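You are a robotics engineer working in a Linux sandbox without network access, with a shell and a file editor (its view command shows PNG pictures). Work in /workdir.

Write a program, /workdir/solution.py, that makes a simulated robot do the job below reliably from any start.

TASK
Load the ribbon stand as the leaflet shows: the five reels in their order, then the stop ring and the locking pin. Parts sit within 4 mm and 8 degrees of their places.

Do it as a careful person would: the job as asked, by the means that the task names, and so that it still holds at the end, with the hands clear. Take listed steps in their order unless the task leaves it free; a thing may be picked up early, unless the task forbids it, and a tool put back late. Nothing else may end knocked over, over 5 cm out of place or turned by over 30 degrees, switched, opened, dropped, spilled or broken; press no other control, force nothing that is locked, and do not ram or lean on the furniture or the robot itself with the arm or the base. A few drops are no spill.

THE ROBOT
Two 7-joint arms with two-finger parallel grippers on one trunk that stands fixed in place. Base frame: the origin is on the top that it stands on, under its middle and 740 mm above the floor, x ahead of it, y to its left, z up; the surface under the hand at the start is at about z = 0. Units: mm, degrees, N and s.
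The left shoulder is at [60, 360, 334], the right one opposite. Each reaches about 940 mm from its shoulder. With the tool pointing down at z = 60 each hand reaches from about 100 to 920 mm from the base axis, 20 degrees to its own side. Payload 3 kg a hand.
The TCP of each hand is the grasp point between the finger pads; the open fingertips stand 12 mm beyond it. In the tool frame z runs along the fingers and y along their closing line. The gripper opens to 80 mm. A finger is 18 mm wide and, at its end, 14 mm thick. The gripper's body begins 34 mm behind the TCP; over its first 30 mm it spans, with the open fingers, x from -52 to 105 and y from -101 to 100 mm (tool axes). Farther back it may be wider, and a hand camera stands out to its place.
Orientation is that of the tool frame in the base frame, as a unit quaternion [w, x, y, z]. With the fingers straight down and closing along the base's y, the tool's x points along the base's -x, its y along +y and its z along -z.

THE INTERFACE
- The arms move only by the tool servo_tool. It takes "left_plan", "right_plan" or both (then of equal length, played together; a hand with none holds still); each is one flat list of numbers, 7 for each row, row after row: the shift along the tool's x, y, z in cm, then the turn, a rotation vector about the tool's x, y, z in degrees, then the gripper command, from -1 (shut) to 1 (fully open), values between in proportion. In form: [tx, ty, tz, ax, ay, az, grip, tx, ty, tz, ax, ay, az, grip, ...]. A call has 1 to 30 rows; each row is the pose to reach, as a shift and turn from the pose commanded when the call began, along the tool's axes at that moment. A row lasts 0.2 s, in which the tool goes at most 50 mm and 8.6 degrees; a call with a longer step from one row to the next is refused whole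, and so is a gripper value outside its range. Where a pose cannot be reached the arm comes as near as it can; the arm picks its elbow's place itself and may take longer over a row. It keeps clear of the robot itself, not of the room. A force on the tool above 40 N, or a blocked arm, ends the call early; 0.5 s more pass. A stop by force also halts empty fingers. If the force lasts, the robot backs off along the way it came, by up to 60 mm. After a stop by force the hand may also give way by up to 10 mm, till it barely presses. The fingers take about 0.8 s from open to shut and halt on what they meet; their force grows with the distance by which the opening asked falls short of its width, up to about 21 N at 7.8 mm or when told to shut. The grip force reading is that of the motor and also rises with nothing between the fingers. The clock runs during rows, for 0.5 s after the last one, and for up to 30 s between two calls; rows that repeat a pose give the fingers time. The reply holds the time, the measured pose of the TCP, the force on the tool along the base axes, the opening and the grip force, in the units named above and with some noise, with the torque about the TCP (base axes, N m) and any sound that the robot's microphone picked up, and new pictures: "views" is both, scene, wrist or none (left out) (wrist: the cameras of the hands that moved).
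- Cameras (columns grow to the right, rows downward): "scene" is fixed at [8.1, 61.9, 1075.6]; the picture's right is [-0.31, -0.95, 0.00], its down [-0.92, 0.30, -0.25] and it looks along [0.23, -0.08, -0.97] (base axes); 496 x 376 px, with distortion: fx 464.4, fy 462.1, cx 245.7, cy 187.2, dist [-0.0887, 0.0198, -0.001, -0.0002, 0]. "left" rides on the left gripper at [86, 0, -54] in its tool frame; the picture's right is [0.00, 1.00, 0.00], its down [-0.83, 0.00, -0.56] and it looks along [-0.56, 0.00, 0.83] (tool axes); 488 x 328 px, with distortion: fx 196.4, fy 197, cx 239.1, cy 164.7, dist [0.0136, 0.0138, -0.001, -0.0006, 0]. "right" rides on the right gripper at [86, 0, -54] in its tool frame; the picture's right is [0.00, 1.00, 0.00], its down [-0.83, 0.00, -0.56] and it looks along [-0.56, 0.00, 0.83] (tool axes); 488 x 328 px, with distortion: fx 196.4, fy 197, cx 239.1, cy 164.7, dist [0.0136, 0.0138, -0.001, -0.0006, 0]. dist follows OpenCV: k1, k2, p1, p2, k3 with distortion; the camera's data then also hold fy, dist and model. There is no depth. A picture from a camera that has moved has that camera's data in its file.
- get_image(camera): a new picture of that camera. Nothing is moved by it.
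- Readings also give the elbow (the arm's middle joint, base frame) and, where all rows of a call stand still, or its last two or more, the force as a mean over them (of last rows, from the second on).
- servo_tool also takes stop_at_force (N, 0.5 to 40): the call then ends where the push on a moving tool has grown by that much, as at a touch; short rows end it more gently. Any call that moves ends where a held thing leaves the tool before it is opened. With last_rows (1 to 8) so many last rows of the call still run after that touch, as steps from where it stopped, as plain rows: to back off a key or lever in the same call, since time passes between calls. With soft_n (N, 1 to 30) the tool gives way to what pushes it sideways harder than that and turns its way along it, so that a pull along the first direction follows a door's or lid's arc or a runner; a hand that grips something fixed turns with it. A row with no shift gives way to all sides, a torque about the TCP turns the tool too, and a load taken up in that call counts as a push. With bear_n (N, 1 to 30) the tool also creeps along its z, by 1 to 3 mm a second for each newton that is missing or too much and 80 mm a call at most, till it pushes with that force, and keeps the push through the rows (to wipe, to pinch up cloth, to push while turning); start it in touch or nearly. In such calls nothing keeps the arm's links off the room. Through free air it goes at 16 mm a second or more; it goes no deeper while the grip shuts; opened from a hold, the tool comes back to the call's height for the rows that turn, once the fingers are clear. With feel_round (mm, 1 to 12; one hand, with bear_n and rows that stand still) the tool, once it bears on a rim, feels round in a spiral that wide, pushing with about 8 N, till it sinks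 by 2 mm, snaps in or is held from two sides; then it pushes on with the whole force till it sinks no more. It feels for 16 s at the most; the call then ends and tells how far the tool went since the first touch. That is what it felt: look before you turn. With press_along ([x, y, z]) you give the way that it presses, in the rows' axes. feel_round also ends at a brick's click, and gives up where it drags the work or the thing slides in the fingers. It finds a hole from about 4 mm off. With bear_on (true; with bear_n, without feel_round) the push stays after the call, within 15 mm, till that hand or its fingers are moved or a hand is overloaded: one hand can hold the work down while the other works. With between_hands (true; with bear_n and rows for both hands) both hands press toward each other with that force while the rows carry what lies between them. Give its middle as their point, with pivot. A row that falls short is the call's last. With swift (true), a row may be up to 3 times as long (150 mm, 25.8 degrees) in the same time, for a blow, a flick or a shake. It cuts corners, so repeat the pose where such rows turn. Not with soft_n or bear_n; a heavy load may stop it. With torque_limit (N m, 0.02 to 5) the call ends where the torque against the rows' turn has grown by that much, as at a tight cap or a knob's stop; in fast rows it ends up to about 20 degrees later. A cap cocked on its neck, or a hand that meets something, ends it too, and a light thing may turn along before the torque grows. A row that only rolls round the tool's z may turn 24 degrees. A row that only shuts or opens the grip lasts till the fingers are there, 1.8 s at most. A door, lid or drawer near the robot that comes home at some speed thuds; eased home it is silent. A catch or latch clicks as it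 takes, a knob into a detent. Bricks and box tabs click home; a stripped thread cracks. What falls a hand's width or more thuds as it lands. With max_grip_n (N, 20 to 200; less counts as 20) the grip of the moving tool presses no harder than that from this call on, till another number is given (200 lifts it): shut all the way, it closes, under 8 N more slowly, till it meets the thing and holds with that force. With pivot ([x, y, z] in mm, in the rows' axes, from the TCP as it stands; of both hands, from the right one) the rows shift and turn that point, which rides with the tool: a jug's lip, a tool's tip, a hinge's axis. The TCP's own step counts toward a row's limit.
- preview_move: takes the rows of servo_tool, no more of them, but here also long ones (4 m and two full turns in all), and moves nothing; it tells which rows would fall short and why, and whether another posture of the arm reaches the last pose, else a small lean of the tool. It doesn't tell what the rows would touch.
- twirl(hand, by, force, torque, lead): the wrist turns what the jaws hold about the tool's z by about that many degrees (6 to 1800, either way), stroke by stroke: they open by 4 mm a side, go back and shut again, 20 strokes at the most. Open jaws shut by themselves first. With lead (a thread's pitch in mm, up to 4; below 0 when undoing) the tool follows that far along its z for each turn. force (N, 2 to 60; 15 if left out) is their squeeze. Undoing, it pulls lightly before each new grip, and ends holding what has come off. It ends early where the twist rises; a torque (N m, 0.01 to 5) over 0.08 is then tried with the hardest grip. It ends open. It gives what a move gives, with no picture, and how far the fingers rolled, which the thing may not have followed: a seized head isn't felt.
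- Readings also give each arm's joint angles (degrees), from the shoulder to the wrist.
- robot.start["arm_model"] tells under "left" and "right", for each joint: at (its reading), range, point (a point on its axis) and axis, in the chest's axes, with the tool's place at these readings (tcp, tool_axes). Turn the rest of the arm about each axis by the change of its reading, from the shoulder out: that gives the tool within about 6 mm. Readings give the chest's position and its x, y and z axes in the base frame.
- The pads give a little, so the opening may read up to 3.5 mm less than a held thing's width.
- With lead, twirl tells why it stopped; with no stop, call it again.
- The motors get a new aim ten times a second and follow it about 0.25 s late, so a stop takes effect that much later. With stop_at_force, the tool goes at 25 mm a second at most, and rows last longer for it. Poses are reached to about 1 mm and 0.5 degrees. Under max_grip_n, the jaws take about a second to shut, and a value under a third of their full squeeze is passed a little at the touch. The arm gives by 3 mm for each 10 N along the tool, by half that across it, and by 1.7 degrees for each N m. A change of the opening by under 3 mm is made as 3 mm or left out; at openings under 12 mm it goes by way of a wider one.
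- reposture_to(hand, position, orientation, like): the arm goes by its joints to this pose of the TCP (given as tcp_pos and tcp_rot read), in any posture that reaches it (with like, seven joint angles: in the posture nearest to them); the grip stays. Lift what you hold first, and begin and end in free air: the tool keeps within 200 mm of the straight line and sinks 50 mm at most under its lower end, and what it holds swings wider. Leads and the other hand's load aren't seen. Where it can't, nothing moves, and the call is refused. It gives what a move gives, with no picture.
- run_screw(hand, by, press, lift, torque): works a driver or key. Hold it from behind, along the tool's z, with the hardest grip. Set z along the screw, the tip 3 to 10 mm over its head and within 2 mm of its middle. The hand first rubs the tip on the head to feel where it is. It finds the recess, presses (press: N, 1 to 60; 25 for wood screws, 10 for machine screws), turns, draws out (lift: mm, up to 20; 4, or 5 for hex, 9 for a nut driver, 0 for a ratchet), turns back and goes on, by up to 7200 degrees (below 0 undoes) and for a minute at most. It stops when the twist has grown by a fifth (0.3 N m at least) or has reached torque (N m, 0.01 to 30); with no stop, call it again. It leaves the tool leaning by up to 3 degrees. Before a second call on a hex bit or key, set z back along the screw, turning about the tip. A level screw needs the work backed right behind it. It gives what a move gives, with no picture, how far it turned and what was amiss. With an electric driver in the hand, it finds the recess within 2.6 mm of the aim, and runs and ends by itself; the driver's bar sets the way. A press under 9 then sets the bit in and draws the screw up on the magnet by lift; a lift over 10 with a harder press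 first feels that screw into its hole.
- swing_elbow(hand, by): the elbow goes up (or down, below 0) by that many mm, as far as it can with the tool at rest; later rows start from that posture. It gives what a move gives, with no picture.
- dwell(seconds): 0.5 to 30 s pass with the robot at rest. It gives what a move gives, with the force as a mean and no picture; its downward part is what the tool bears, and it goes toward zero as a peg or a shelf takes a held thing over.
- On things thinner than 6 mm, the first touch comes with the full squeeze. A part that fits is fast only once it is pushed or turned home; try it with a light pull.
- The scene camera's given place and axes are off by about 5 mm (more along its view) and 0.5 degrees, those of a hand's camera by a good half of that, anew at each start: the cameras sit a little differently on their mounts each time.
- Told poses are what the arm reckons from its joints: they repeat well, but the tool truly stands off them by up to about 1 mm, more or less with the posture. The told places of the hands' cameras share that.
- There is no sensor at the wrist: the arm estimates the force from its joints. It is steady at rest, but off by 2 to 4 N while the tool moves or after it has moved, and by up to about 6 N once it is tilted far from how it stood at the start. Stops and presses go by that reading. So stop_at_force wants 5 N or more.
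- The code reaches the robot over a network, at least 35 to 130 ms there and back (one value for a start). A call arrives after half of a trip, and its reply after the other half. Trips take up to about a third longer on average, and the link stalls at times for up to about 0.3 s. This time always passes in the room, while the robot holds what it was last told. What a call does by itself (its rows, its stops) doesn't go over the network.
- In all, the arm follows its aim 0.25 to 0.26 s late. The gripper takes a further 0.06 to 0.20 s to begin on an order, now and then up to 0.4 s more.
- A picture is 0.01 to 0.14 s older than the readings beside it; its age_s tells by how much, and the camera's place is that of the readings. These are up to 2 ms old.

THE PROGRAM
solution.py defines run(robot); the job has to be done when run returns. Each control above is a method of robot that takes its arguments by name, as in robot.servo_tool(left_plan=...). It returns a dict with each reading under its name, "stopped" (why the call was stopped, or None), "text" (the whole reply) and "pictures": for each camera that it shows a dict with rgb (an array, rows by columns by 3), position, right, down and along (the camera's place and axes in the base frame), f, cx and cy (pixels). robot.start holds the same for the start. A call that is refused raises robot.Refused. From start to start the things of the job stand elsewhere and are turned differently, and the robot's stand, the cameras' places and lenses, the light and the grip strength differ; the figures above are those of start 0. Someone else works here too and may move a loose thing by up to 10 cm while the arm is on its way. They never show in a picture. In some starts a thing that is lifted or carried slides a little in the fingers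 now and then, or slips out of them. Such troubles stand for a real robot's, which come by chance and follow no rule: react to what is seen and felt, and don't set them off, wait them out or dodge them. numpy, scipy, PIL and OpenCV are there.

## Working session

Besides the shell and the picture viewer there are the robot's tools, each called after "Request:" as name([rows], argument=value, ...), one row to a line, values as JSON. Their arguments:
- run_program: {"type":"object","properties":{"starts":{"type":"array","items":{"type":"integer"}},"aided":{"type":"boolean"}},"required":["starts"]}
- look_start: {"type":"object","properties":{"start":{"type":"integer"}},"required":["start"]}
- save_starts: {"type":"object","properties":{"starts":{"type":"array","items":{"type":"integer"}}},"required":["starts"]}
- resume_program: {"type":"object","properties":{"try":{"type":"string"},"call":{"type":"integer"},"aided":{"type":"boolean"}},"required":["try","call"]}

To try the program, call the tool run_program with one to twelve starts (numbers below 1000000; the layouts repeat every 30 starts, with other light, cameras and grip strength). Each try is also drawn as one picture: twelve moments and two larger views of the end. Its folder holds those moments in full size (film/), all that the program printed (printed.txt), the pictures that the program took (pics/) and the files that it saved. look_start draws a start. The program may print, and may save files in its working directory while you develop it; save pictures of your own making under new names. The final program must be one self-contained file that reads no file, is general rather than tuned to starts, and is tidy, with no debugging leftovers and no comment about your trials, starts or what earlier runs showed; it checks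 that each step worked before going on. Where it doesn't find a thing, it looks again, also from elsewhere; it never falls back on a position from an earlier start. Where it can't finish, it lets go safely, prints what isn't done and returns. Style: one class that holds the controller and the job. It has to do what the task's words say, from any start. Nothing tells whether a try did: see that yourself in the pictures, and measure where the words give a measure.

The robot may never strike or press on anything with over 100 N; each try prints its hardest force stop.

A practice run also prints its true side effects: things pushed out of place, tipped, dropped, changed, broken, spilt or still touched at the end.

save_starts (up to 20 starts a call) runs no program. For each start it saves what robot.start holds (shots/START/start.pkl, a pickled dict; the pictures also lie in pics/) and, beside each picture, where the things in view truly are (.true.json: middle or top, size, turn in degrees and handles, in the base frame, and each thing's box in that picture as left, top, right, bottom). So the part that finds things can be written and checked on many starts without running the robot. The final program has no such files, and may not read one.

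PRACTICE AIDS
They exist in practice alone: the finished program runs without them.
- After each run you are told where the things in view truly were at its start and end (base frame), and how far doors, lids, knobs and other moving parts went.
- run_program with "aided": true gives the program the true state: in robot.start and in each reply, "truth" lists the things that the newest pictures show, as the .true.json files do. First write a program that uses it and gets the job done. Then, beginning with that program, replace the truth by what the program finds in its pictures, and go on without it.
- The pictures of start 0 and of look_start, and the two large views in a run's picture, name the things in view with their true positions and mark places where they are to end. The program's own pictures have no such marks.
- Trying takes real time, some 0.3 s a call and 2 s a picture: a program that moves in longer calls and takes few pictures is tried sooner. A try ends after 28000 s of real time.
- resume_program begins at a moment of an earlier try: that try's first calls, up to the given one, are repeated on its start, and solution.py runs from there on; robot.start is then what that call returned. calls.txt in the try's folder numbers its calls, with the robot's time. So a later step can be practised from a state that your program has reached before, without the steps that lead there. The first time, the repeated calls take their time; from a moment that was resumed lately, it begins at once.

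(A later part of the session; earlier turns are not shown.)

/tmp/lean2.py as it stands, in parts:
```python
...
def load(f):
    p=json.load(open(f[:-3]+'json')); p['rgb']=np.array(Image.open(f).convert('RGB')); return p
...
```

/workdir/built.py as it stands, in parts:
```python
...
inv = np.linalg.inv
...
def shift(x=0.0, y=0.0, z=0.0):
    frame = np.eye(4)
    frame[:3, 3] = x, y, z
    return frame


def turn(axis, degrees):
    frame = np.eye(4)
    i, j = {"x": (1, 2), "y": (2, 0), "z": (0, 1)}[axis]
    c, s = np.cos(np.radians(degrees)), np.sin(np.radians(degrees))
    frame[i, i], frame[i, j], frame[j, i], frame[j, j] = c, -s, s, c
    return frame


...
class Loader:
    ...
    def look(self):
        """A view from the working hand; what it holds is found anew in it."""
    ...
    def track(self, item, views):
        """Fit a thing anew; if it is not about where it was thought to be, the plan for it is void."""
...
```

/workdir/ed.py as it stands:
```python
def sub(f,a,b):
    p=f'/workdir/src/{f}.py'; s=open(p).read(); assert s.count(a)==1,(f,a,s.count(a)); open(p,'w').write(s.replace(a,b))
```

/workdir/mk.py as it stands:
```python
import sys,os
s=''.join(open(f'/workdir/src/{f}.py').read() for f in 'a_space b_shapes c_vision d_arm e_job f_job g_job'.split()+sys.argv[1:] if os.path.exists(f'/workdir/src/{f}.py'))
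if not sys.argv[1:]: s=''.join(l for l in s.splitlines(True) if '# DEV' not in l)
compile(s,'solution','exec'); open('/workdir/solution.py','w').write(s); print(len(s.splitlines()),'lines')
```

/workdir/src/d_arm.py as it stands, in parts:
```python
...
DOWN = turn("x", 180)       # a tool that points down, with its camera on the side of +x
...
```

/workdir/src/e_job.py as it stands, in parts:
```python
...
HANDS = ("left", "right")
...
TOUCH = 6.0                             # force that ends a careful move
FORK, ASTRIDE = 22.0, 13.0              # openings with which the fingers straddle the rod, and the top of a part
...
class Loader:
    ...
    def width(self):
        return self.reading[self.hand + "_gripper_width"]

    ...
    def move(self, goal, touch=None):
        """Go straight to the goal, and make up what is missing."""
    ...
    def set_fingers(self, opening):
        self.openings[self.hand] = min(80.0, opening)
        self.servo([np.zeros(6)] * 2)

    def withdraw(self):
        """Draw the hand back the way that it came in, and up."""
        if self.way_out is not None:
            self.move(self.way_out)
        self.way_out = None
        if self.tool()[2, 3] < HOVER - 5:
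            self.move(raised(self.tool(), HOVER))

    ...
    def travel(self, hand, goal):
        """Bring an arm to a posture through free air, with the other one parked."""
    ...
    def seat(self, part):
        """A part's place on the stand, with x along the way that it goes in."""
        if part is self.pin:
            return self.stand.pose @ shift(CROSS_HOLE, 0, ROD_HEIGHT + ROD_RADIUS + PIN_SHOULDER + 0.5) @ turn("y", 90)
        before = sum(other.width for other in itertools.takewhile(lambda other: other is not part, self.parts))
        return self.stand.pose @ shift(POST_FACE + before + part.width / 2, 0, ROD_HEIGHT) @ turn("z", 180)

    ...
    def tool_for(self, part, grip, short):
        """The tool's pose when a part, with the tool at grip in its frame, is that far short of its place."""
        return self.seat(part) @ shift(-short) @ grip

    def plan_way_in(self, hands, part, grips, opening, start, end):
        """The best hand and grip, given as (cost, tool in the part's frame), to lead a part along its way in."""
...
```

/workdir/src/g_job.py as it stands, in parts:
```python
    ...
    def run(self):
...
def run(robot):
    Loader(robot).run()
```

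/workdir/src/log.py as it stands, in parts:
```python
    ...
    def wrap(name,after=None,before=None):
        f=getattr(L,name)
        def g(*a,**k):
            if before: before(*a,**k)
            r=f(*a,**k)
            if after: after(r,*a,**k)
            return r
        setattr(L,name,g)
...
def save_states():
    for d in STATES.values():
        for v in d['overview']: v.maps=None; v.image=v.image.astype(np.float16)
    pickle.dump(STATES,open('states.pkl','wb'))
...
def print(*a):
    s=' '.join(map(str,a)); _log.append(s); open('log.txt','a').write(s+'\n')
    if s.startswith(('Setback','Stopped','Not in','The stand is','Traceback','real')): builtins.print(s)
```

```bash
cd /workdir; cp -r src src_v1; python3 - <<'E'
from ed import sub
sub('e_job','''FORK, ASTRIDE = 22.0, 13.0              # openings with which the fingers straddle the rod, and the top of a part
''','''FORK, ASTRIDE = 22.0, 13.0              # openings with which the fingers straddle the rod, and the top of a part
LOOSELY, SNUGLY = 36.0, 20.0            # openings with which they stand round the pin's head, and set it upright
''')
sub('e_job','''        self.stand, self.leaflet, self.boards =''','''        self.rightings = 0          # how often the pin had to be set upright in its hole
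        self.stand, self.leaflet, self.boards =''')
sub('e_job','''            tips = [(0, turn("x", roll) @ turn("y", -90) @ DOWN @ shift(z=-12)) for roll in range(0, 360, 45)]
''','''            tips = [(3 * abs(np.sin(np.radians(roll))), turn("x", roll) @ turn("y", -90) @ DOWN @ shift(z=-12))
                    for roll in range(0, 360, 45)]      # its lean shows best from along the rod
''')
sub('e_job','''    def plan_fetch(self, part, later):
''','''    def plan_righting(self):
        """The best way to bring the open fingers down beside the pin's head, closing across the rod."""
        grips = [(abs(pitch) / 20, shift(-4) @ turn("x", roll) @ turn("y", pitch - 90) @ DOWN)
                 for roll in (0, 180) for pitch in (0, 15, -15, 30, -30)]
        return self.plan_way_in(HANDS, self.pin, grips, LOOSELY, 26, 0)

    def plan_fetch(self, part, later):
''')
sub('g_job','''    def push_home(self, part):
''','''    def right_pin(self):
        """The pin has play in its hole and may lean to one side; closing fingers set it upright."""
        self.rightings += 1
        plan = self.plan_righting()
        if plan.cost == np.inf:
            raise RuntimeError("the leaning pin cannot be reached")
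        self.travel(plan.hand, plan.joints)
        self.set_fingers(LOOSELY)
        views = []
        for short in (26, 0):
            views.append(self.look())
            self.track(self.stand, views)
            self.move(self.tool_for(self.pin, plan.grip, short), TOUCH + 2)
            self.way_out = self.tool_for(self.pin, plan.grip, 26)
        for opening in (SNUGLY, SNUGLY + 4, LOOSELY):
            self.set_fingers(opening)
        self.withdraw()

    def push_home(self, part):
''')
sub('g_job','''        if short < 2.5:
            self.stand = joined''','''        if short < 2.5:
            if part is self.pin and abs((inv(self.seat(part)) @ part.pose)[1, 3]) > 2 and self.rightings < 3:
                return self.right_pin()
            self.stand = joined''')
sub('resume',"L.park_both=lambda: None;","L.rightings=0; L.park_both=lambda: None;")
sub('log',"push_home set_down","push_home right_pin set_down")
E
python3 mk.py truth spy log resume; sed -n 186,196p src/e_job.py; sed -n 138,152p src/e_job.py; cat src/spy.py | head -60
python3 - <<'E'
import sys,pickle,os
sys.path.insert(0,'/workdir')
for l in open('/tmp/lean.txt'):
    w=l.split()
    if float(w[-1])>4 and w[0]>='027':
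        d='/workdir/runs/'+w[0]
        if os.path.exists(d+'/log.txt'):
            L=[x.strip() for x in open(d+'/log.txt') if 'push_home locking' in x or 'rod locking' in x]
            print(w[0],w[-1],os.path.exists(d+'/states.pkl'),L[-2:])
E
```

```text
1647 lines
                self.swing(half, splits - 1)

    def travel(self, hand, goal):
        """Bring an arm to a posture through free air, with the other one parked."""
        if self.hand not in (hand, None):
            self.travel(self.hand, PARKED)
        self.hand = hand
        for target in self.route(goal):
            start = self.joints(hand)
            count = int(np.ceil(np.max((np.abs(target - start) - 1) / [50, 50, 50, 50, 70, 70, 330])))
            for joints in np.linspace(start, target, count + 1)[1:]:
        return np.stack([between.min(-1), gaps.min(-1)], -1)

    def posture_for(self, hand, poses):
        """The easiest clear posture from which the tool can be led through the poses: (cost, joints)."""
        arm = self.arms[hand]
        tracks = postures_along(arm, poses)
        if len(tracks):
            between, gaps = self.clearance(hand, tracks, BULK * [1, 1, 1, 0.5], self.room()).min(1).T
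            now = self.joints(hand) if hand == self.hand else PARKED
            costs = strain(arm, tracks) + np.abs(tracks[:, 0] - now).max(1) / 400
            costs += np.maximum(0, 15 - gaps) / 10 + np.maximum(0, 10 - between) / 4 + 8 * (between < 0)
            costs += (self.setbacks / 3 if hand == self.hand else 0.3) + self.chance.uniform(0, self.setbacks / 2)
            costs[(gaps < 0) | (between < -ARM_GAP / 2)] = np.inf
            if costs.min() < np.inf:
                return costs.min(), tracks[costs.argmin(), 0]


import pickle, time, traceback
class Spy:
    def __init__(s,robot):
        s.r=robot; s.start=robot.start; s.Refused=robot.Refused; s.calls=[]; s.truth={}; s.boards=[]; s.note(robot.start)
    def note(s,rep):
        for t in rep.get('truth') or []:
            if t['name']=='parts board':
                s.boards=[b for b in s.boards if norm(np.subtract(b['centre'],t['centre']))>120]+[t]
            else: s.truth[t['name']]=t
    def __getattr__(s,name):
        f=getattr(s.r,name)
        def g(**kw):
            try: rep=f(**kw)
            except s.Refused as e:
                s.calls.append((name,kw,str(e))); print('REFUSED',name,e); raise
            s.calls.append((name,kw,rep)); s.note(rep)
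            if rep.get("stopped") and "as much as was asked" not in rep["stopped"]: print('  [%d] stopped:'%len(s.calls),rep['stopped'][:200])
            elif 'out of reach' in rep.get('text',''): print('  [%d] text:'%len(s.calls),[l for l in rep['text'].splitlines() if 'out of reach' in l])
            return rep
        return g
    def save(s): pickle.dump((s.start,s.calls),open('calls.pkl','wb'))
def spied(body):
    def run(robot):
        spy=Spy(robot); t=time.time(); c=time.process_time()
        try: body(spy)
        except Exception: print(traceback.format_exc())
        spy.save(); print('real %.0f cpu %.0f calls %d pics %d'%(time.time()-t,time.process_time()-c,len(spy.calls),sum(c[0]=='get_image' for c in spy.calls)))
    return run
027_start62 6.4 True ['[259] t432 push_home locking pin', '[262] rod locking pin n1 share 0.88 ratio 0.86 area 655 [0.88, 0.86, 561.0, 575.0] seat[ 0.   3.1 -0.3  0.  -0.3 -6. ] ERR[1.  1.7 0.9] tilt 6.1/7']
027_start86 7.1 True ['[269] t458 push_home locking pin', '[272] rod locking pin n1 share 0.68 ratio 0.76 area 728 [0.68, 0.51, 557.0, 566.0] seat[-2.1 -3.2 -0.6 -0.  -3.4  6.3] ERR[ 0.7 -0.1  3.2] tilt 7.2/7']
027_start90 9.2 True ['[318] t652 push_home locking pin', '[324] rod locking pin n1 share 0.92 ratio 0.85 area 712 [0.92, 0.73, 606.0, 659.0] seat[ 1.5 -4.3  0.4 -0.  -3.6  1.7] ERR[ 2.4 -1.  -1.1] tilt 3.8/7']
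031_start109 6.8 True ['[295] t536 push_home locking pin', '[298] rod locking pin n1 share 0.88 ratio 0.89 area 750 [0.88, 0.66, 668.0, 677.0] seat[ 1.1  3.3  0.3 -0.   1.4 -6.4] ERR[ 0.3 -0.5 -1. ] tilt 6.7/7']
031_start120 7.7 True ['[286] t549 push_home locking pin', '[293] rod locking pin n1 share 0.99 ratio 0.87 area 648 [0.99, 0.78, 566.0, 595.0] seat[-0.4 -3.3 -0.6  0.  -0.2  5.5] ERR[-0.9 -0.4  0.4] tilt 5.2/6']
031_start93 7.9 True ['[411] t717 push_home locking pin', '[414] rod locking pin n1 share 0.96 ratio 0.93 area 681 [0.96, 0.97, 633.0, 641.0] seat[ 0.3 -3.6  0.2  0.  -0.2  6.7] ERR[ 0.8 -0.9 -0.7] tilt 6.6/6']
031_start97 5.9 True ['[322] t660 push_home locking pin', '[328] rod locking pin n1 share 0.86 ratio 0.85 area 649 [0.86, 0.87, 550.0, 550.0] seat[ 2.3 -2.2  0.2 -0.  -0.9  5.9] ERR[ 0.2 -0.5 -1.5] tilt 6.0/6']
033_start123 6.4 True ['[306] t589 push_home locking pin', '[312] rod locking pin n1 share 0.98 ratio 0.81 area 717 [0.98, 0.89, 578.0, 591.0] seat[-0.9 -3.5  0.8 -0.  -0.3  6.2] ERR[-0.3  0.3  1. ] tilt 6.1/7']
033_start128 8.1 True ['[308] t664 push_home locking pin', '[313] rod locking pin n1 share 1.00 ratio 0.88 area 722 [1.0, 1.0, 637.0, 687.0] seat[ 2.2  4.9  0.5  0.  -0.1 -1.1] ERR[-1.1 -2.6 -2.1] tilt 0.7/6']
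040_start157 6.1 True ['[321] t614 push_home locking pin', '[326] rod locking pin n1 share 0.93 ratio 0.90 area 761 [0.93, 0.94, 684.0, 690.0] seat[-0.  -3.   0.2 -0.  -0.5  6. ] ERR[ 0.4  0.3 -0.3] tilt 6.2/6']
040_start163 7.1 True ['[328] t644 push_home locking pin', '[332] rod locking pin n1 share 0.83 ratio 0.88 area 757 [0.83, 0.87, 668.0, 644.0] seat[ 1.3  3.5 -1.1  0.   0.1 -6.5] ERR[ 1.1  0.2 -0.1] tilt 6.4/7']
040_start170 7.9 True ['[324] t620 push_home locking pin', '[330] rod locking pin n1 share 0.83 ratio 0.84 area 698 [0.83, 0.56, 585.0, 660.0] seat[ 1.4 -4.  -0.2 -0.   0.6  5.5] ERR[-0.1 -1.3 -1.2] tilt 5.1/6']
```

```bash
cd /workdir; python3 - <<'E'
from ed import sub
sub('resume',"path,call,*rest=open('/workdir/resume.txt').read().split(); BASE=int(call)",
"""rows=[l.split() for l in open('/workdir/resume.txt') if l.strip()]
    path,call,*rest=min(rows,key=lambda r:abs(float(open(r[0]+'/calls.txt').readlines()[int(r[1])-1].split()[1])-robot.start['time'])); BASE=int(call)""")
sub('log',"""    def located(""","""    def fingered(r,o):
        t=robot.truth.get('locking pin')
        if L.rightings: print('   [%d] fingers %.1f -> %.1f force %s'%(len(robot.calls),o,L.width(),np.array(L.reading[L.hand+'_ft_force'])))
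    wrap('set_fingers',fingered)
    def located(""")
sub('log',"    try: L.run()\n    finally: save_states(); pickle","    try: L.run(); final(robot)\n    finally: save_states(); pickle")
sub('resume',"    try: L.run()\n","    try: L.run(); final(robot)\n")
sub('log',"def body(robot):","""def final(robot):
    robot.get_image(camera='scene'); t=robot.truth.get('locking pin')
    if t: print('real tilt of pin',t['tilt'])
def body(robot):""")
E
cat > resume.txt <<'E'
/workdir/runs/040_start170 324
/workdir/runs/040_start163 328
/workdir/runs/040_start157 321
/workdir/runs/033_start128 308
/workdir/runs/033_start123 306
/workdir/runs/031_start97 322
/workdir/runs/031_start93 411
/workdir/runs/031_start120 286
/workdir/runs/031_start109 295
E
python3 mk.py truth spy log resume; for f in runs/0*/log.txt; do grep "rod locking pin" $f | tail -1 | grep -o "/[0-9]*$"; done | sort | uniq -c
```

```text
1655 lines
     56 /0
      1 /1
      2 /2
      1 /5
     16 /6
     15 /7
```

Request:
resume_program(try="040_start170", call=324, aided=true)

```text
start 170: the program ran to its end; ended at 651 s after 23 calls; force stops 0; side effects: none; picture: runs/054_start170/film.png
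truly, at the start (base frame, mm): ribbon stand middle [264.0, -88.0, 59.0], turned 22.0 degrees; red ribbon reel middle [425.0, -349.0, 39.0], turned -173.0 degrees; gold ribbon reel middle [329.0, 118.0, 39.0], turned 171.0 degrees; green ribbon reel middle [330.0, -270.0, 39.0], turned -173.0 degrees; pink ribbon reel middle [432.0, 192.0, 39.0], turned 171.0 degrees; blue ribbon reel middle [256.0, -370.0, 39.0], turned -173.0 degrees; stop ring middle [245.0, 131.0, 30.0], turned 171.0 degrees; locking pin middle [494.0, 87.0, 10.0], turned -114.0 degrees; stand leaflet middle [615.0, -80.0, 133.0], turned -90.0 degrees; parts board middle [342.0, 166.0, 8.0], turned -99.0 degrees
truly, at the end (base frame, mm): ribbon stand middle [264.0, -88.0, 59.0], turned 22.0 degrees; red ribbon reel middle [206.0, -112.0, 95.0], turned 112.0 degrees; gold ribbon reel middle [228.0, -103.0, 95.0], turned -68.0 degrees; green ribbon reel middle [249.0, -94.0, 95.0], turned 112.0 degrees; pink ribbon reel middle [270.0, -86.0, 95.0], turned 112.0 degrees; blue ribbon reel middle [292.0, -77.0, 95.0], turned 112.0 degrees; stop ring middle [309.0, -70.0, 95.0], turned -68.0 degrees; locking pin middle [323.0, -64.0, 114.0], turned 180.0 degrees
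The stand is loaded.
real tilt of pin 0
real 26 cpu 3 calls 23 pics 5
```

Request:
resume_program(try="040_start163", call=328, aided=true)

```text
start 163: the program ran to its end; ended at 681 s after 34 calls; force stops 0; side effects: none; picture: runs/055_start163/film.png
truly, at the start (base frame, mm): ribbon stand middle [316.0, -68.0, 59.0], turned -18.0 degrees; red ribbon reel middle [389.0, -375.0, 39.0], turned 179.0 degrees; gold ribbon reel middle [315.0, 176.0, 39.0], turned -90.0 degrees; green ribbon reel middle [306.0, -283.0, 39.0], turned 179.0 degrees; pink ribbon reel middle [225.0, 266.0, 39.0], turned -90.0 degrees; blue ribbon reel middle [219.0, -371.0, 39.0], turned 179.0 degrees; stop ring middle [314.0, 91.0, 30.0], turned -90.0 degrees; locking pin middle [423.0, 202.0, 10.0], turned 80.0 degrees; stand leaflet middle [565.0, -80.0, 133.0], turned -90.0 degrees; parts board middle [305.0, -328.0, 8.0], turned -91.0 degrees; parts board middle [265.0, 181.0, 8.0], turned 0.0 degrees
truly, at the end (base frame, mm): ribbon stand middle [316.0, -68.0, 59.0], turned -18.0 degrees; red ribbon reel middle [257.0, -49.0, 95.0], turned 72.0 degrees; gold ribbon reel middle [279.0, -56.0, 95.0], turned 72.0 degrees; green ribbon reel middle [300.0, -63.0, 95.0], turned 72.0 degrees; pink ribbon reel middle [322.0, -70.0, 95.0], turned 72.0 degrees; blue ribbon reel middle [344.0, -77.0, 95.0], turned 72.0 degrees; stop ring middle [362.0, -83.0, 95.0], turned 72.0 degrees; locking pin middle [376.0, -87.0, 114.0], turned -108.0 degrees
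The stand is loaded.
real tilt of pin 0
real 33 cpu 4 calls 34 pics 8
```

Request:
resume_program(try="040_start157", call=321, aided=true)

```text
start 157: the program ran to its end; ended at 811 s after 117 calls; force stops 0; side effects: none; picture: runs/056_start157/film.png
truly, at the start (base frame, mm): ribbon stand middle [367.0, -135.0, 59.0], turned -98.0 degrees; red ribbon reel middle [389.0, -439.0, 39.0], turned 178.0 degrees; gold ribbon reel middle [285.0, 60.0, 39.0], turned 180.0 degrees; green ribbon reel middle [308.0, -346.0, 39.0], turned 178.0 degrees; pink ribbon reel middle [375.0, 150.0, 39.0], turned 180.0 degrees; blue ribbon reel middle [219.0, -432.0, 39.0], turned 178.0 degrees; stop ring middle [200.0, 60.0, 30.0], turned -180.0 degrees; locking pin middle [277.0, 227.0, 10.0], turned -96.0 degrees; stand leaflet middle [565.0, -130.0, 133.0], turned -90.0 degrees; parts board middle [306.0, -391.0, 8.0], turned -92.0 degrees; parts board middle [290.0, 110.0, 8.0], turned -90.0 degrees
truly, at the end (base frame, mm): ribbon stand middle [366.0, -135.0, 59.0], turned -98.0 degrees; red ribbon reel middle [375.0, -74.0, 95.0], turned -8.0 degrees; gold ribbon reel middle [372.0, -97.0, 95.0], turned -8.0 degrees; green ribbon reel middle [369.0, -120.0, 95.0], turned -8.0 degrees; pink ribbon reel middle [365.0, -142.0, 95.0], turned -7.0 degrees; blue ribbon reel middle [362.0, -165.0, 95.0], turned -8.0 degrees; stop ring middle [360.0, -184.0, 95.0], turned -8.0 degrees; locking pin middle [381.0, 539.0, 14.0], turned 33.0 degrees
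Setback: the locking pin is not seen where it was.
Setback: the locking pin was not found.
Setback: the locking pin was not found.
Setback: the locking pin was not found.
Setback: the locking pin was not found.
Setback: the locking pin was not found.
Setback: the locking pin was not found.
Setback: the locking pin was not found.
Setback: the locking pin was not found.
Setback: the locking pin was not found.
Setback: the locking pin was not found.
Setback: the locking pin was not found.
Not in place: locking pin.
real tilt of pin 131
real 156 cpu 51 calls 117 pics 46
```

```bash
cd /workdir; for d in $(ls -d runs/05[4-9]*); do echo == $d; cat $d/log.txt; done
```

```text
== runs/054_start170
[0] t620 push_home locking pin
   [6] furn stand n1 share 0.90 ratio 0.58 area 25408 [0.9, 0.91, 14657.0, 14658.0] d[-1.4  0.8  1.2 -0.2  0.2 -0.1] ERR[-0.2 -0.9  1.2] yaw 0.1
   [6] rod locking pin n1 share 1.00 ratio 0.84 area 673 [1.0, 0.94, 565.0, 567.0] seat[ 4.  -3.5  1.9 -0.  -4.9  4.4] ERR[ 3.2  0.4 -3.5] tilt 6.3/6
[6] t631 right_pin
   [8] fingers 36.0 -> 35.6 force [-0.7  1.1 -0.6]
   [9] furn stand n1 share 0.89 ratio 0.57 area 25100 [0.89, 0.9, 14408.0, 14408.0] d[-0.   0.1  1.5 -0.2  0.3 -0. ] ERR[-0.2 -0.8  1.5] yaw 0.1
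   [11] furn stand n2 share 0.88 ratio 0.58 area 63648 [0.88, 0.87, 37030.0, 37029.0] d[-0.1  0.1  1.5 -0.2  0.3 -0. ] ERR[-0.3 -0.7  1.5] yaw 0.1
   [13] fingers 20.0 -> 19.8 force [-2.1 -0.1 -1.5]
   [14] fingers 24.0 -> 23.8 force [-2.  -0.1 -1.4]
   [15] fingers 36.0 -> 35.6 force [-2.  -0.1 -1.4]
[17] t644 push_home locking pin
   [19] fingers 22.0 -> 21.8 force [-0.4  1.4 -2.1]
   [20] furn stand n1 share 0.89 ratio 0.57 area 25541 [0.89, 0.88, 14565.0, 14565.0] d[ 0.1  0.1  1.6 -0.2  0.3  0. ] ERR[-0.3 -0.6  1.6] yaw 0.1
   [20] rod locking pin n1 share 0.91 ratio 0.81 area 687 [0.91, 0.82, 558.0, 586.0] seat[ 4.2  0.2  2.3 -0.  -2.2  0.5] ERR[ 2.8  1.1 -3.6] tilt 1.9/0
[20] t646 clear_away
The stand is loaded.
real tilt of pin 0
real 26 cpu 3 calls 23 pics 5
== runs/055_start163
[0] t644 push_home locking pin
   [4] furn stand n1 share 0.85 ratio 0.64 area 17870 [0.85, 0.84, 11395.0, 11389.0] d[ 0.9  0.   1.7  0.  -0.1  0. ] ERR[ 1.7 -0.1  1.7] yaw -0.3
   [4] rod locking pin n1 share 0.77 ratio 0.86 area 767 [0.77, 0.81, 663.0, 658.0] seat[ 0.6  3.7 -0.7  0.   0.3 -6.9] ERR[ 1.5 -0.   0.7] tilt 6.9/7
[4] t648 right_pin
   [5] fingers 36.0 -> 35.9 force [-0.2  1.2  1.3]
   [6] furn stand n1 share 0.82 ratio 0.64 area 18109 [0.82, 0.82, 11667.0, 11663.0] d[ 0.1  0.   1.7  0.  -0.2 -0. ] ERR[ 1.8 -0.1  1.7] yaw -0.3
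   [8] furn stand n2 share 0.76 ratio 0.66 area 40999 [0.76, 0.72, 26933.0, 27291.0] d[ 0.3 -0.   0.3  0.1 -0.7  0.1] ERR[ 1.5 -0.1  0.3] yaw -0.3
   [10] fingers 20.0 -> 19.8 force [1.  1.8 1. ]
   [11] fingers 24.0 -> 24.0 force [0.9 1.9 1. ]
   [12] fingers 36.0 -> 35.9 force [1.1 1.9 1. ]
[14] t660 push_home locking pin
   [16] fingers 22.0 -> 22.0 force [-0.2  2.  -0.3]
   [17] furn stand n1 share 0.87 ratio 0.63 area 17534 [0.87, 0.86, 11037.0, 11034.0] d[-1.9  0.3  0.9  0.1  0.2  0.1] ERR[0.7 0.4 0.9] yaw -0.2
   [17] rod locking pin n1 share 0.79 ratio 0.87 area 739 [0.79, 0.78, 645.0, 669.0] seat[ 0.6  3.5 -0.5  0.  -0.2 -6.5] ERR[ 1.   0.3 -0.4] tilt 6.4/7
[17] t662 right_pin
   [19] fingers 36.0 -> 35.9 force [-0.2  2.6  0. ]
   [20] furn stand n1 share 0.82 ratio 0.64 area 17925 [0.82, 0.82, 11523.0, 11521.0] d[ 1.9 -0.1  1.9  0.1 -0.2 -0. ] ERR[ 2.  -0.1  1.9] yaw -0.2
   [22] furn stand n2 share 0.76 ratio 0.65 area 40683 [0.76, 0.76, 26589.0, 26984.0] d[-0.2 -0.   0.3  0.1 -0.6 -0.1] ERR[1.4 0.1 0.3] yaw -0.3
   [24] fingers 20.0 -> 20.0 force [0.6 2.  0.7]
   [25] fingers 24.0 -> 24.0 force [0.6 2.4 0.4]
   [26] fingers 36.0 -> 36.1 force [0.7 2.2 0.5]
[28] t674 push_home locking pin
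   [30] fingers 22.0 -> 22.0 force [ 0.5  1.7 -0.8]
   [31] furn stand n1 share 0.86 ratio 0.64 area 17496 [0.86, 0.86, 11199.0, 11199.0] d[-2.  -0.1  0.7  0.1  0.3  0. ] ERR[0.4 0.4 0.7] yaw -0.2
   [31] rod locking pin n1 share 0.92 ratio 0.86 area 744 [0.92, 0.83, 643.0, 654.0] seat[ 0.2  0.6 -0.3 -0.   0.1 -0.3] ERR[ 1.5 -0.2 -0.4] tilt 0.4/0
[31] t676 clear_away
The stand is loaded.
real tilt of pin 0
real 33 cpu 4 calls 34 pics 8
== runs/056_start157
[0] t614 push_home locking pin
   [5] furn stand n1 share 0.89 ratio 0.54 area 25865 [0.89, 0.9, 13998.0, 13999.0] d[ 0.  -0.5  1.4 -0.   0.3  0.2] ERR[-0.3  0.1  1.4] yaw 0.3
   [5] rod locking pin n1 share 0.27 ratio -0.49 area 647 [0.43, 0.27, -383.0, -320.0] REJECTED
   [5] rod locking pin n1 share 0.29 ratio -0.57 area 555 [0.43, 0.29, -383.0, -318.0] REJECTED
Setback: the locking pin is not seen where it was.
[5] t621 survey
   [16] furn leaflet n4 share 0.79 ratio 0.65 area 54989 [0.79, 0.39, 35642.0, 34838.0] d[ 0.1 -0.2  2.  -0.3 -0.2 -0. ]
   [16] furn board n4 share 0.89 ratio 0.98 area 35848 [0.89, 0.89, 34958.0, 34958.0] d[-0.  -0.4 -2.3  0.3 -0.1  0. ]
   [16] furn board n4 share 0.94 ratio 0.97 area 32381 [0.94, 0.94, 31371.0, 31393.0] d[-0.1  0.6 -1.8  0.  -0.   0. ]
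   [16] furn stand n4 share 0.92 ratio 0.53 area 17215 [0.92, 0.92, 9119.0, 9116.0] d[ 0.9 -0.3  1.4 -0.1  0.2 -0. ] ERR[-0.5 -0.6  1.4] yaw 0.3
   [16] rod locking pin n4 share 0.57 ratio -0.49 area 464 [0.54, 0.57, -255.0, -227.0] REJECTED
   [16] loose* locking pin n4 share 0.00 ratio 0.63 area 27 [0.0, 0.0, 0.51, 0.55, 0.0, 0.44, 5.0, 8.0, 4.0, 3.0, 17.0, 13.0] REJECTED
Setback: the locking pin was not found.
[16] t636 survey
   [27] furn leaflet n4 share 0.83 ratio 0.65 area 43097 [0.83, 0.83, 27962.0, 28048.0] d[ 2.1 -4.9  0.3  0.3 -0.1 -0.1]
   [27] furn board n4 share 0.80 ratio 0.99 area 28730 [0.8, 0.81, 28315.0, 28331.0] d[ 1.1  0.4 -0.4 -0.2 -0.1  0. ]
   [27] furn board n4 share 0.99 ratio 1.00 area 24726 [0.99, 0.99, 24619.0, 24620.0] d[-0.2  0.2 -1.2 -0.   0.   0.1]
   [27] furn stand n4 share 0.82 ratio 0.64 area 19383 [0.82, 0.82, 12498.0, 12498.0] d[-0.3  1.  -0.5  0.  -0.1 -0.3] ERR[ 0.4 -0.2 -0.5] yaw 0.0
   [27] loose* locking pin n4 share 0.59 ratio 0.29 area 78 [0.38, 0.49, 0.37, 0.59, 0.46, 0.44, -15.0, -9.0, 18.0, 23.0, 9.0, 5.0] REJECTED
   [27] rod locking pin n4 share 0.48 ratio -0.36 area 236 [0.45, 0.48, -145.0, -85.0] REJECTED
Setback: the locking pin was not found.
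[27] t655 survey
   [36] furn leaflet n4 share 0.90 ratio 0.64 area 49536 [0.9, 0.89, 31861.0, 31860.0] d[-1.7  2.6  2.5  0.1 -0.1  0. ]
   [36] furn board n4 share 0.99 ratio 0.98 area 41920 [0.99, 0.99, 40954.0, 40954.0] d[-0.4  0.  -1.7  0.3  0.1  0.1]
   [36] furn board n4 share 0.99 ratio 0.98 area 29626 [0.99, 0.99, 29020.0, 29020.0] d[ 0.4 -0.1 -2.4  0.  -0.  -0. ]
   [36] furn stand n4 share 0.92 ratio 0.61 area 23884 [0.92, 0.92, 14508.0, 14508.0] d[-0.  -0.9  0.6 -0.  -0.   0.3] ERR[-0.4 -0.1  0.6] yaw 0.3
   [36] loose* locking pin n4 share 0.53 ratio 0.23 area 69 [0.6, 0.63, 0.53, 0.48, 0.48, 0.62, -6.0, -6.0, 16.0, 17.0, 13.0, 14.0] REJECTED
   [36] rod locking pin n4 share 0.44 ratio -0.52 area 436 [0.39, 0.44, -254.0, -225.0] REJECTED
Setback: the locking pin was not found.
[36] t670 survey
   [45] furn leaflet n4 share 0.78 ratio 0.65 area 55751 [0.78, 0.27, 36069.0, 34164.0] d[-0.3  2.2  1.8 -0.2 -0.2  0.1]
   [45] furn board n4 share 0.98 ratio 0.98 area 35924 [0.98, 0.98, 35091.0, 35161.0] d[-0.4 -0.4 -2.6  0.4 -0.2 -0.2]
   [45] furn board n4 share 0.93 ratio 0.97 area 32659 [0.93, 0.93, 31528.0, 31529.0] d[-0.2 -0.1 -1.9  0.  -0.  -0.1]
   [45] furn stand n4 share 0.92 ratio 0.54 area 17511 [0.92, 0.92, 9381.0, 9380.0] d[ 0.2 -0.1  1.4 -0.1  0.2  0.1] ERR[-0.4 -0.5  1.4] yaw 0.4
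   [45] loose* locking pin n4 share 0.60 ratio 0.24 area 84 [0.38, 0.44, 0.37, 0.57, 0.39, 0.6, -3.0, -1.0, 1.0, 3.0, -1.0, 20.0] REJECTED
   [45] rod locking pin n4 share 0.57 ratio -0.51 area 425 [0.45, 0.57, -257.0, -216.0] REJECTED
Setback: the locking pin was not found.
[45] t687 survey
   [56] furn leaflet n4 share 0.84 ratio 0.65 area 42563 [0.84, 0.84, 27573.0, 27612.0] d[ 2.  -4.4  0.2  0.3 -0.1 -0. ]
   [56] furn board n4 share 0.82 ratio 0.98 area 28735 [0.82, 0.85, 28246.0, 28264.0] d[ 0.9  0.4 -0.6 -0.2  0.   0.1]
   [56] furn board n4 share 1.00 ratio 1.00 area 24639 [1.0, 1.0, 24545.0, 24545.0] d[-0.3  0.6 -1.7  0.  -0.   0.1]
   [56] furn stand n4 share 0.88 ratio 0.65 area 19595 [0.88, 0.88, 12699.0, 12699.0] d[-0.4  0.7 -0.3  0.1 -0.1 -0.4] ERR[ 0.1  0.2 -0.3] yaw -0.1
   [56] loose* locking pin n4 share 0.42 ratio 0.40 area 77 [0.6, 0.61, 0.42, 0.57, 0.58, 0.6, -2.0, 2.0, 31.0, 26.0, 7.0, -6.0] REJECTED
   [56] rod locking pin n4 share 0.62 ratio -0.54 area 117 [0.49, 0.62, -108.0, -64.0] REJECTED
Setback: the locking pin was not found.
[56] t705 survey
   [65] furn leaflet n4 share 0.89 ratio 0.65 area 48953 [0.89, 0.89, 31707.0, 31714.0] d[-1.7  2.2  2.6  0.1 -0.1  0. ]
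   [65] furn board n4 share 1.00 ratio 0.98 area 42017 [1.0, 1.0, 41051.0, 41051.0] d[-0.7 -0.1 -1.8  0.3  0.1  0.1]
   [65] furn board n4 share 1.00 ratio 0.98 area 29618 [1.0, 1.0, 29021.0, 29021.0] d[ 0.3 -0.9 -2.4  0.1  0.  -0.1]
   [65] furn stand n4 share 0.93 ratio 0.62 area 24105 [0.93, 0.93, 14853.0, 14853.0] d[ 0.4 -0.8  0.5 -0.1 -0.   0.3] ERR[-0.6 -0.2  0.5] yaw 0.2
   [65] loose* locking pin n4 share 0.64 ratio 0.27 area 85 [0.5, 0.6, 0.46, 0.56, 0.64, 0.57, -10.0, -0.0, 19.0, 18.0, 23.0, 15.0] REJECTED
   [65] rod locking pin n4 share 0.36 ratio -0.48 area 475 [0.45, 0.36, -254.0, -229.0] REJECTED
Setback: the locking pin was not found.
[65] t720 survey
   [74] furn leaflet n4 share 0.77 ratio 0.65 area 55314 [0.77, 0.3, 35812.0, 33140.0] d[-0.4  2.   1.9 -0.2 -0.2  0. ]
   [74] furn board n4 share 0.90 ratio 0.98 area 35620 [0.9, 0.9, 34746.0, 34755.0] d[-0.3 -0.4 -2.3  0.3 -0.1 -0.1]
   [74] furn board n4 share 0.92 ratio 0.97 area 32665 [0.92, 0.92, 31677.0, 31688.0] d[ 0.1 -0.  -1.6  0.1 -0.1 -0. ]
   [74] furn stand n4 share 0.92 ratio 0.54 area 17646 [0.92, 0.92, 9558.0, 9573.0] d[ 0.1  0.1  1.2 -0.1  0.2  0.1] ERR[-0.5 -0.6  1.2] yaw 0.4
   [74] loose* locking pin n4 share 0.58 ratio 0.19 area 56 [0.45, 0.58, 0.56, 0.64, 0.45, 0.33, 5.0, 11.0, 3.0, 3.0, 10.0, 10.0] REJECTED
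   [74] rod locking pin n4 share 0.54 ratio -0.53 area 394 [0.37, 0.54, -260.0, -209.0] REJECTED
Setback: the locking pin was not found.
[74] t736 survey
   [85] furn leaflet n4 share 0.81 ratio 0.65 area 42784 [0.81, 0.81, 27981.0, 27975.0] d[ 2.5 -4.1  0.3  0.3 -0.1  0. ]
   [85] furn board n4 share 0.86 ratio 0.99 area 28763 [0.86, 0.86, 28367.0, 28365.0] d[ 1.4  1.1 -0.9 -0.1 -0.  -0. ]
   [85] furn board n4 share 0.99 ratio 0.99 area 24671 [0.99, 0.99, 24330.0, 24331.0] d[-0.3  1.1 -1.5  0.  -0.   0.1]
   [85] furn stand n4 share 0.86 ratio 0.66 area 19299 [0.86, 0.86, 12651.0, 12642.0] d[-0.9  0.9  0.1  0.1 -0.1 -0.4] ERR[0.4 0.5 0.1] yaw -0.1
   [85] loose* locking pin n4 share 0.44 ratio 0.20 area 69 [0.63, 0.57, 0.44, 0.44, 0.52, 0.49, -7.0, -8.0, 14.0, 15.0, 6.0, -16.0] REJECTED
   [85] rod locking pin n4 share 0.65 ratio -0.29 area 260 [0.53, 0.65, -100.0, -74.0] REJECTED
Setback: the locking pin was not found.
[85] t756 survey
   [94] furn leaflet n4 share 0.88 ratio 0.66 area 48676 [0.88, 0.88, 32293.0, 32331.0] d[-2.2  2.3  2.7  0.1 -0.1  0. ]
   [94] furn board n4 share 0.99 ratio 0.98 area 41900 [0.99, 0.99, 40882.0, 40882.0] d[-1.  -0.6 -1.7  0.2  0.1  0.1]
   [94] furn board n4 share 0.99 ratio 0.98 area 29535 [0.99, 0.99, 28942.0, 28942.0] d[-0.2 -1.  -2.   0.   0.  -0. ]
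   [94] furn stand n4 share 0.92 ratio 0.60 area 24133 [0.92, 0.92, 14423.0, 14423.0] d[ 0.8 -1.1  0.7 -0.  -0.   0.3] ERR[-0.7 -0.2  0.7] yaw 0.2
   [94] loose* locking pin n4 share 0.65 ratio 0.71 area 28 [0.75, 0.0, 0.6, 0.56, 0.65, 0.27, 0.0, -5.0, 16.0, 10.0, 20.0, 14.0] REJECTED
   [94] rod locking pin n4 share 0.47 ratio -0.58 area 337 [0.46, 0.47, -258.0, -194.0] REJECTED
Setback: the locking pin was not found.
[94] t769 survey
   [103] furn leaflet n4 share 0.77 ratio 0.64 area 55464 [0.77, 0.28, 35591.0, 34664.0] d[-0.3  2.   2.  -0.3 -0.2 -0.1]
   [103] furn board n4 share 0.84 ratio 0.97 area 35627 [0.84, 0.84, 34731.0, 34733.0] d[-0.5 -0.6 -2.1  0.3 -0.1 -0.1]
   [103] furn board n4 share 0.89 ratio 0.97 area 32755 [0.89, 0.88, 31724.0, 31725.0] d[ 0.2  0.2 -1.5  0.1 -0.1 -0. ]
   [103] furn stand n4 share 0.92 ratio 0.54 area 17380 [0.92, 0.92, 9427.0, 9427.0] d[-0.1  0.1  1.5 -0.1  0.2  0.1] ERR[-0.5 -0.4  1.5] yaw 0.3
   [103] loose* locking pin n4 share 0.51 ratio 0.37 area 48 [0.54, 0.37, 0.68, 0.66, 0.51, 0.47, 0.94, 4.0, 8.0, 3.0, 6.0, 18.0, 5.0, 5.0] REJECTED
   [103] rod locking pin n4 share 0.59 ratio -0.49 area 467 [0.46, 0.59, -258.0, -228.0] REJECTED
Setback: the locking pin was not found.
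[103] t786 survey
   [115] furn leaflet n4 share 0.83 ratio 0.65 area 42950 [0.83, 0.83, 27832.0, 27756.0] d[ 2.2 -4.5  0.2  0.3 -0.1  0. ]
   [115] furn board n4 share 0.89 ratio 0.99 area 28785 [0.89, 0.88, 28413.0, 28424.0] d[ 1.1  1.1 -0.9 -0.1 -0.   0.1]
   [115] furn board n4 share 0.99 ratio 0.99 area 24615 [0.99, 0.99, 24267.0, 24267.0] d[-0.2  0.3 -1.7  0.   0.   0.1]
   [115] furn stand n4 share 0.87 ratio 0.64 area 19368 [0.87, 0.87, 12486.0, 12486.0] d[-0.3  0.7 -0.   0.  -0.1 -0.5] ERR[ 0.1  0.1 -0. ] yaw -0.2
   [115] loose* locking pin n4 share 0.60 ratio 0.42 area 71 [0.63, 0.67, 0.6, 0.41, 0.6, 0.62, -5.0, -2.0, 30.0, 24.0, -12.0, 6.0] REJECTED
   [115] rod locking pin n4 share 0.62 ratio -0.54 area 117 [0.5, 0.62, -118.0, -63.0] REJECTED
Setback: the locking pin was not found.
[115] t806 clear_away
Not in place: locking pin.
real tilt of pin 131
real 156 cpu 51 calls 117 pics 46
```

```bash
cd /workdir; grep -n "" runs/040_start157/log.txt | tail -32 | cut -c1-200; sed -n 300,332p runs/040_start157/calls.txt | tr '\n' ';'; echo; sed -n 318,330p runs/056_start157/calls.txt | tr '\n' ';'; echo; python3 - <<'E'
import pickle,numpy as np
start,calls=pickle.load(open('runs/056_start157/calls.pkl','rb'))
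def show(r):
    print('  t',r['time'],'L',r['left_tcp_pos'],r['left_gripper_width'],'R',r['right_tcp_pos'],r['right_gripper_width'],[ (t['centre'],t['tilt']) for t in r.get('truth',[]) if t['name']=='locking pin'], [l for l in r.get('text','').splitlines() if 'ound' in l or 'thud' in l])
show(start)
for n,kw,r in calls[:7]:
    print(n,{k:(np.round(v,1).tolist() if k in('position',) else v) for k,v in kw.items() if k in('hand','position','camera')}); show(r)
print('original')
start,calls=pickle.load(open('runs/040_start157/calls.pkl','rb'))
for i,(n,kw,r) in list(enumerate(calls,1))[314:326]:
    print(i,n,kw.get('hand'),end=''); show(r)
E
```

```text
143:   [267] loose locking pin n1 share 0.93 ratio 0.93 area 420 [0.93, 0.95, 0.96, 0.96, 390.0, 390.0, 390.0, 392.0] d[ 2.   0.3  0.4 -0.  -0.   2.1] ERR[1.1 0.5 0.2] tilt 90.0/90
144:   [267] furn board n5 share 0.83 ratio 0.87 area 73075 [0.83, 0.82, 63238.0, 63241.0] d[ 0.   0.4 -1.9  0.2  0.1 -0. ]
145:   [269] loose locking pin n2 share 0.83 ratio 0.89 area 1549 [0.83, 0.83, 0.84, 0.84, 1378.0, 1380.0, 1381.0, 1379.0] d[-0.2 -0.1  0.8  0.   0.  -0.5] ERR[0.9 0.3 1. ] tilt 90.0/90
146:   [271] loose locking pin n3 share 0.84 ratio 0.87 area 3464 [0.84, 0.85, 0.84, 0.85, 3017.0, 3014.0, 3041.0, 3021.0] d[-0.2  0.9 -1.2 -0.   0.   0.2] ERR[ 0.8  1.3 -0.2] tilt 89.9/90
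147:[276] t534 set_down
148:  [279] stopped: stopped in row 7 (right hand): the held thing left the tool; the commanded pose is now the measured one
149:Setback: the locking pin slipped out of the fingers.
150:[281] t544 survey
151:   [294] furn leaflet n4 share 0.79 ratio 0.66 area 55365 [0.79, 0.5, 36777.0, 35216.0] d[-0.4  2.4  1.7 -0.4 -0.2 -0.1]
152:   [294] furn board n4 share 0.88 ratio 0.98 area 35672 [0.88, 0.88, 34902.0, 34901.0] d[-0.6  0.2 -2.7  0.3 -0.1 -0.1]
153:   [294] furn board n4 share 0.95 ratio 0.98 area 32836 [0.95, 0.96, 32200.0, 32199.0] d[-0.1 -0.4 -1.3  0.3 -0.  -0. ]
154:   [294] furn stand n4 share 0.92 ratio 0.52 area 17367 [0.92, 0.93, 8993.0, 8993.0] d[ 0.8 -1.5  1.  -0.1  0.1 -0. ] ERR[-0.6 -0.5  1. ] yaw 0.3
155:   [294] loose* locking pin n4 share 0.85 ratio 0.82 area 291 [0.85, 0.84, 0.59, 0.82, 0.82, 0.84, 0.61, 0.59, 240.0, 241.0, 152.0, 241.0, 248.0, 241.0, 175.0, 191.0] ERR[-2.8  1.6 -0.2] tilt 90.0
156:[294] t565 pick locking pin left cost 9.8 key [50  0] open 36 tool z [ 0.1  7.7 -6.4]
157:   [298] loose locking pin n1 share 0.96 ratio 0.94 area 292 [0.96, 0.97, 0.97, 0.97, 275.0, 276.0, 276.0, 277.0] d[-0.1 -2.3 -0.  -0.   0.  -1.3] ERR[-0.2  1.4 -0.2] tilt 90.0/90
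158:   [300] loose locking pin n2 share 0.96 ratio 0.92 area 1278 [0.96, 0.97, 0.96, 0.92, 1175.0, 1175.0, 1176.0, 1177.0] d[-0.5  0.1  0.1 -0.   0.  -0.1] ERR[-0.2  0.9 -0.1] tilt 90.0/90
159:   [302] loose locking pin n3 share 0.93 ratio 0.92 area 3530 [0.93, 0.92, 0.93, 0.9, 3240.0, 3240.0, 3238.0, 3237.0] d[-0.2  0.2  0.6 -0.  -0.   0. ] ERR[-0.5  0.7  0.5] tilt 90.0/90
160:[307] t592 insert_pin left cost 1.9
161:   [311] held locking pin n1 share 0.80 ratio 0.79 area 2212 [0.8, 0.84, 1753.0, 1746.0] d[-0.4  0.   2.  -0.   2.4 -0. ] ERR[0.4 1.7 0.5] tilt 2.3/0
162:   [311] furn stand n1 share 0.94 ratio 0.81 area 22284 [0.94, 0.49, 18028.0, 17613.0] d[-0.7  0.2  1.1 -0.   0.3 -0.2] ERR[-0.4  0.1  1.1] yaw 0.2
163:   [313] held locking pin n1 share 0.94 ratio 0.77 area 2208 [0.94, 0.79, 1710.0, 1798.0] d[-0.1  0.   0.  -0.   0.9 -0.1] ERR[ 0.3  1.8 -0. ] tilt 0.9/2
164:   [313] furn stand n2 share 0.92 ratio 0.81 area 91212 [0.92, 0.92, 73675.0, 73676.0] d[-0.1  0.3  1.1  0.   0.3 -0.1] ERR[-0.1  0.1  1.1] yaw 0.1
165:   [315] held locking pin n1 share 0.94 ratio 0.77 area 2067 [0.94, 0.93, 1597.0, 1627.0] d[-0.   0.  -0.1 -0.   0.4 -0.1] ERR[0.7 1.1 0.7] tilt 0.3/3
166:   [315] furn stand n3 share 0.93 ratio 0.82 area 155671 [0.93, 0.93, 127550.0, 127553.0] d[-0.   0.4  1.2  0.2  0.3  0. ] ERR[0.  0.1 1.2] yaw 0.1
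167:   [317] glide STOP left [-0.3  0.2 -3.4] force [ 2.8 -0.3  0.1]
168:[317] t610 release
169:[321] t614 push_home locking pin
170:   [326] furn stand n1 share 0.77 ratio 0.75 area 20337 [0.77, 0.77, 15206.0, 15207.0] d[ 0.5  0.9  0.1  0.2 -0.1  0.1] ERR[ 0.9 -0.1  0.1] yaw 0.2
171:   [326] rod locking pin n1 share 0.93 ratio 0.90 area 761 [0.93, 0.94, 684.0, 690.0] seat[-0.  -3.   0.2 -0.  -0.5  6. ] ERR[ 0.4  0.3 -0.3] tilt 6.2/6
172:[326] t621 clear_away
173:The stand is loaded.
174:real 1314 cpu 189 calls 328 pics 64
300 585.3 s servo_tool;301 585.4 s get_image;302 586.8 s servo_tool;303 588.4 s servo_tool;304 589.7 s servo_tool;305 590.9 s servo_tool;306 592.5 s servo_tool;307 595.2 s reposture_to;308 597.7 s reposture_to;309 600.3 s reposture_to;310 600.3 s get_image;311 602.9 s servo_tool;312 602.9 s get_image;313 604.5 s servo_tool;314 604.5 s get_image;315 606.0 s servo_tool;316 610.4 s servo_tool;317 611.3 s servo_tool;318 612.5 s servo_tool;319 613.5 s servo_tool;320 614.2 s servo_tool;321 616.3 s reposture_to;322 618.3 s reposture_to;323 620.1 s reposture_to;324 621.3 s servo_tool;325 621.3 s get_image;326 624.6 s reposture_to;327 627.4 s reposture_to;
318 611.2 s servo_tool;319 612.1 s servo_tool;320 612.9 s servo_tool;321 615.0 s reposture_to;322 616.7 s reposture_to;323 618.2 s reposture_to;324 619.8 s reposture_to;325 621.0 s servo_tool;326 621.0 s get_image;327 623.1 s reposture_to;328 624.8 s reposture_to;329 626.4 s servo_tool;330 626.4 s get_image;
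  t 615.0 L [446.1, -104.5, 228.2] 26.9 R [250.1, -360.1, 696.5] 79.9 [([381.0, 539.0, 14.0], 131)] []
reposture_to {'hand': 'left', 'position': [452.6, -64.5, 206.3]}
  t 616.7 L [452.9, -64.0, 206.2] 26.9 R [250.1, -360.1, 696.5] 79.9 [([381.0, 539.0, 14.0], 131)] []
reposture_to {'hand': 'left', 'position': [411.5, -131.4, 192.5]}
  t 618.2 L [411.7, -131.7, 192.5] 26.9 R [250.0, -360.4, 696.4] 79.9 [([381.0, 539.0, 14.0], 131)] []
reposture_to {'hand': 'left', 'position': [356.8, -199.0, 196.6]}
  t 619.8 L [357.0, -199.2, 196.2] 26.9 R [250.0, -360.4, 696.4] 79.9 [([381.0, 539.0, 14.0], 131)] []
servo_tool {}
  t 621.0 L [357.0, -199.1, 197.1] 22.1 R [250.1, -360.2, 696.5] 79.9 [([381.0, 539.0, 14.0], 131)] []
get_image {'camera': 'left'}Traceback (most recent call last):
  File "<stdin>", line 7, in <module>
  File "<stdin>", line 4, in show
KeyError: 'time'
```

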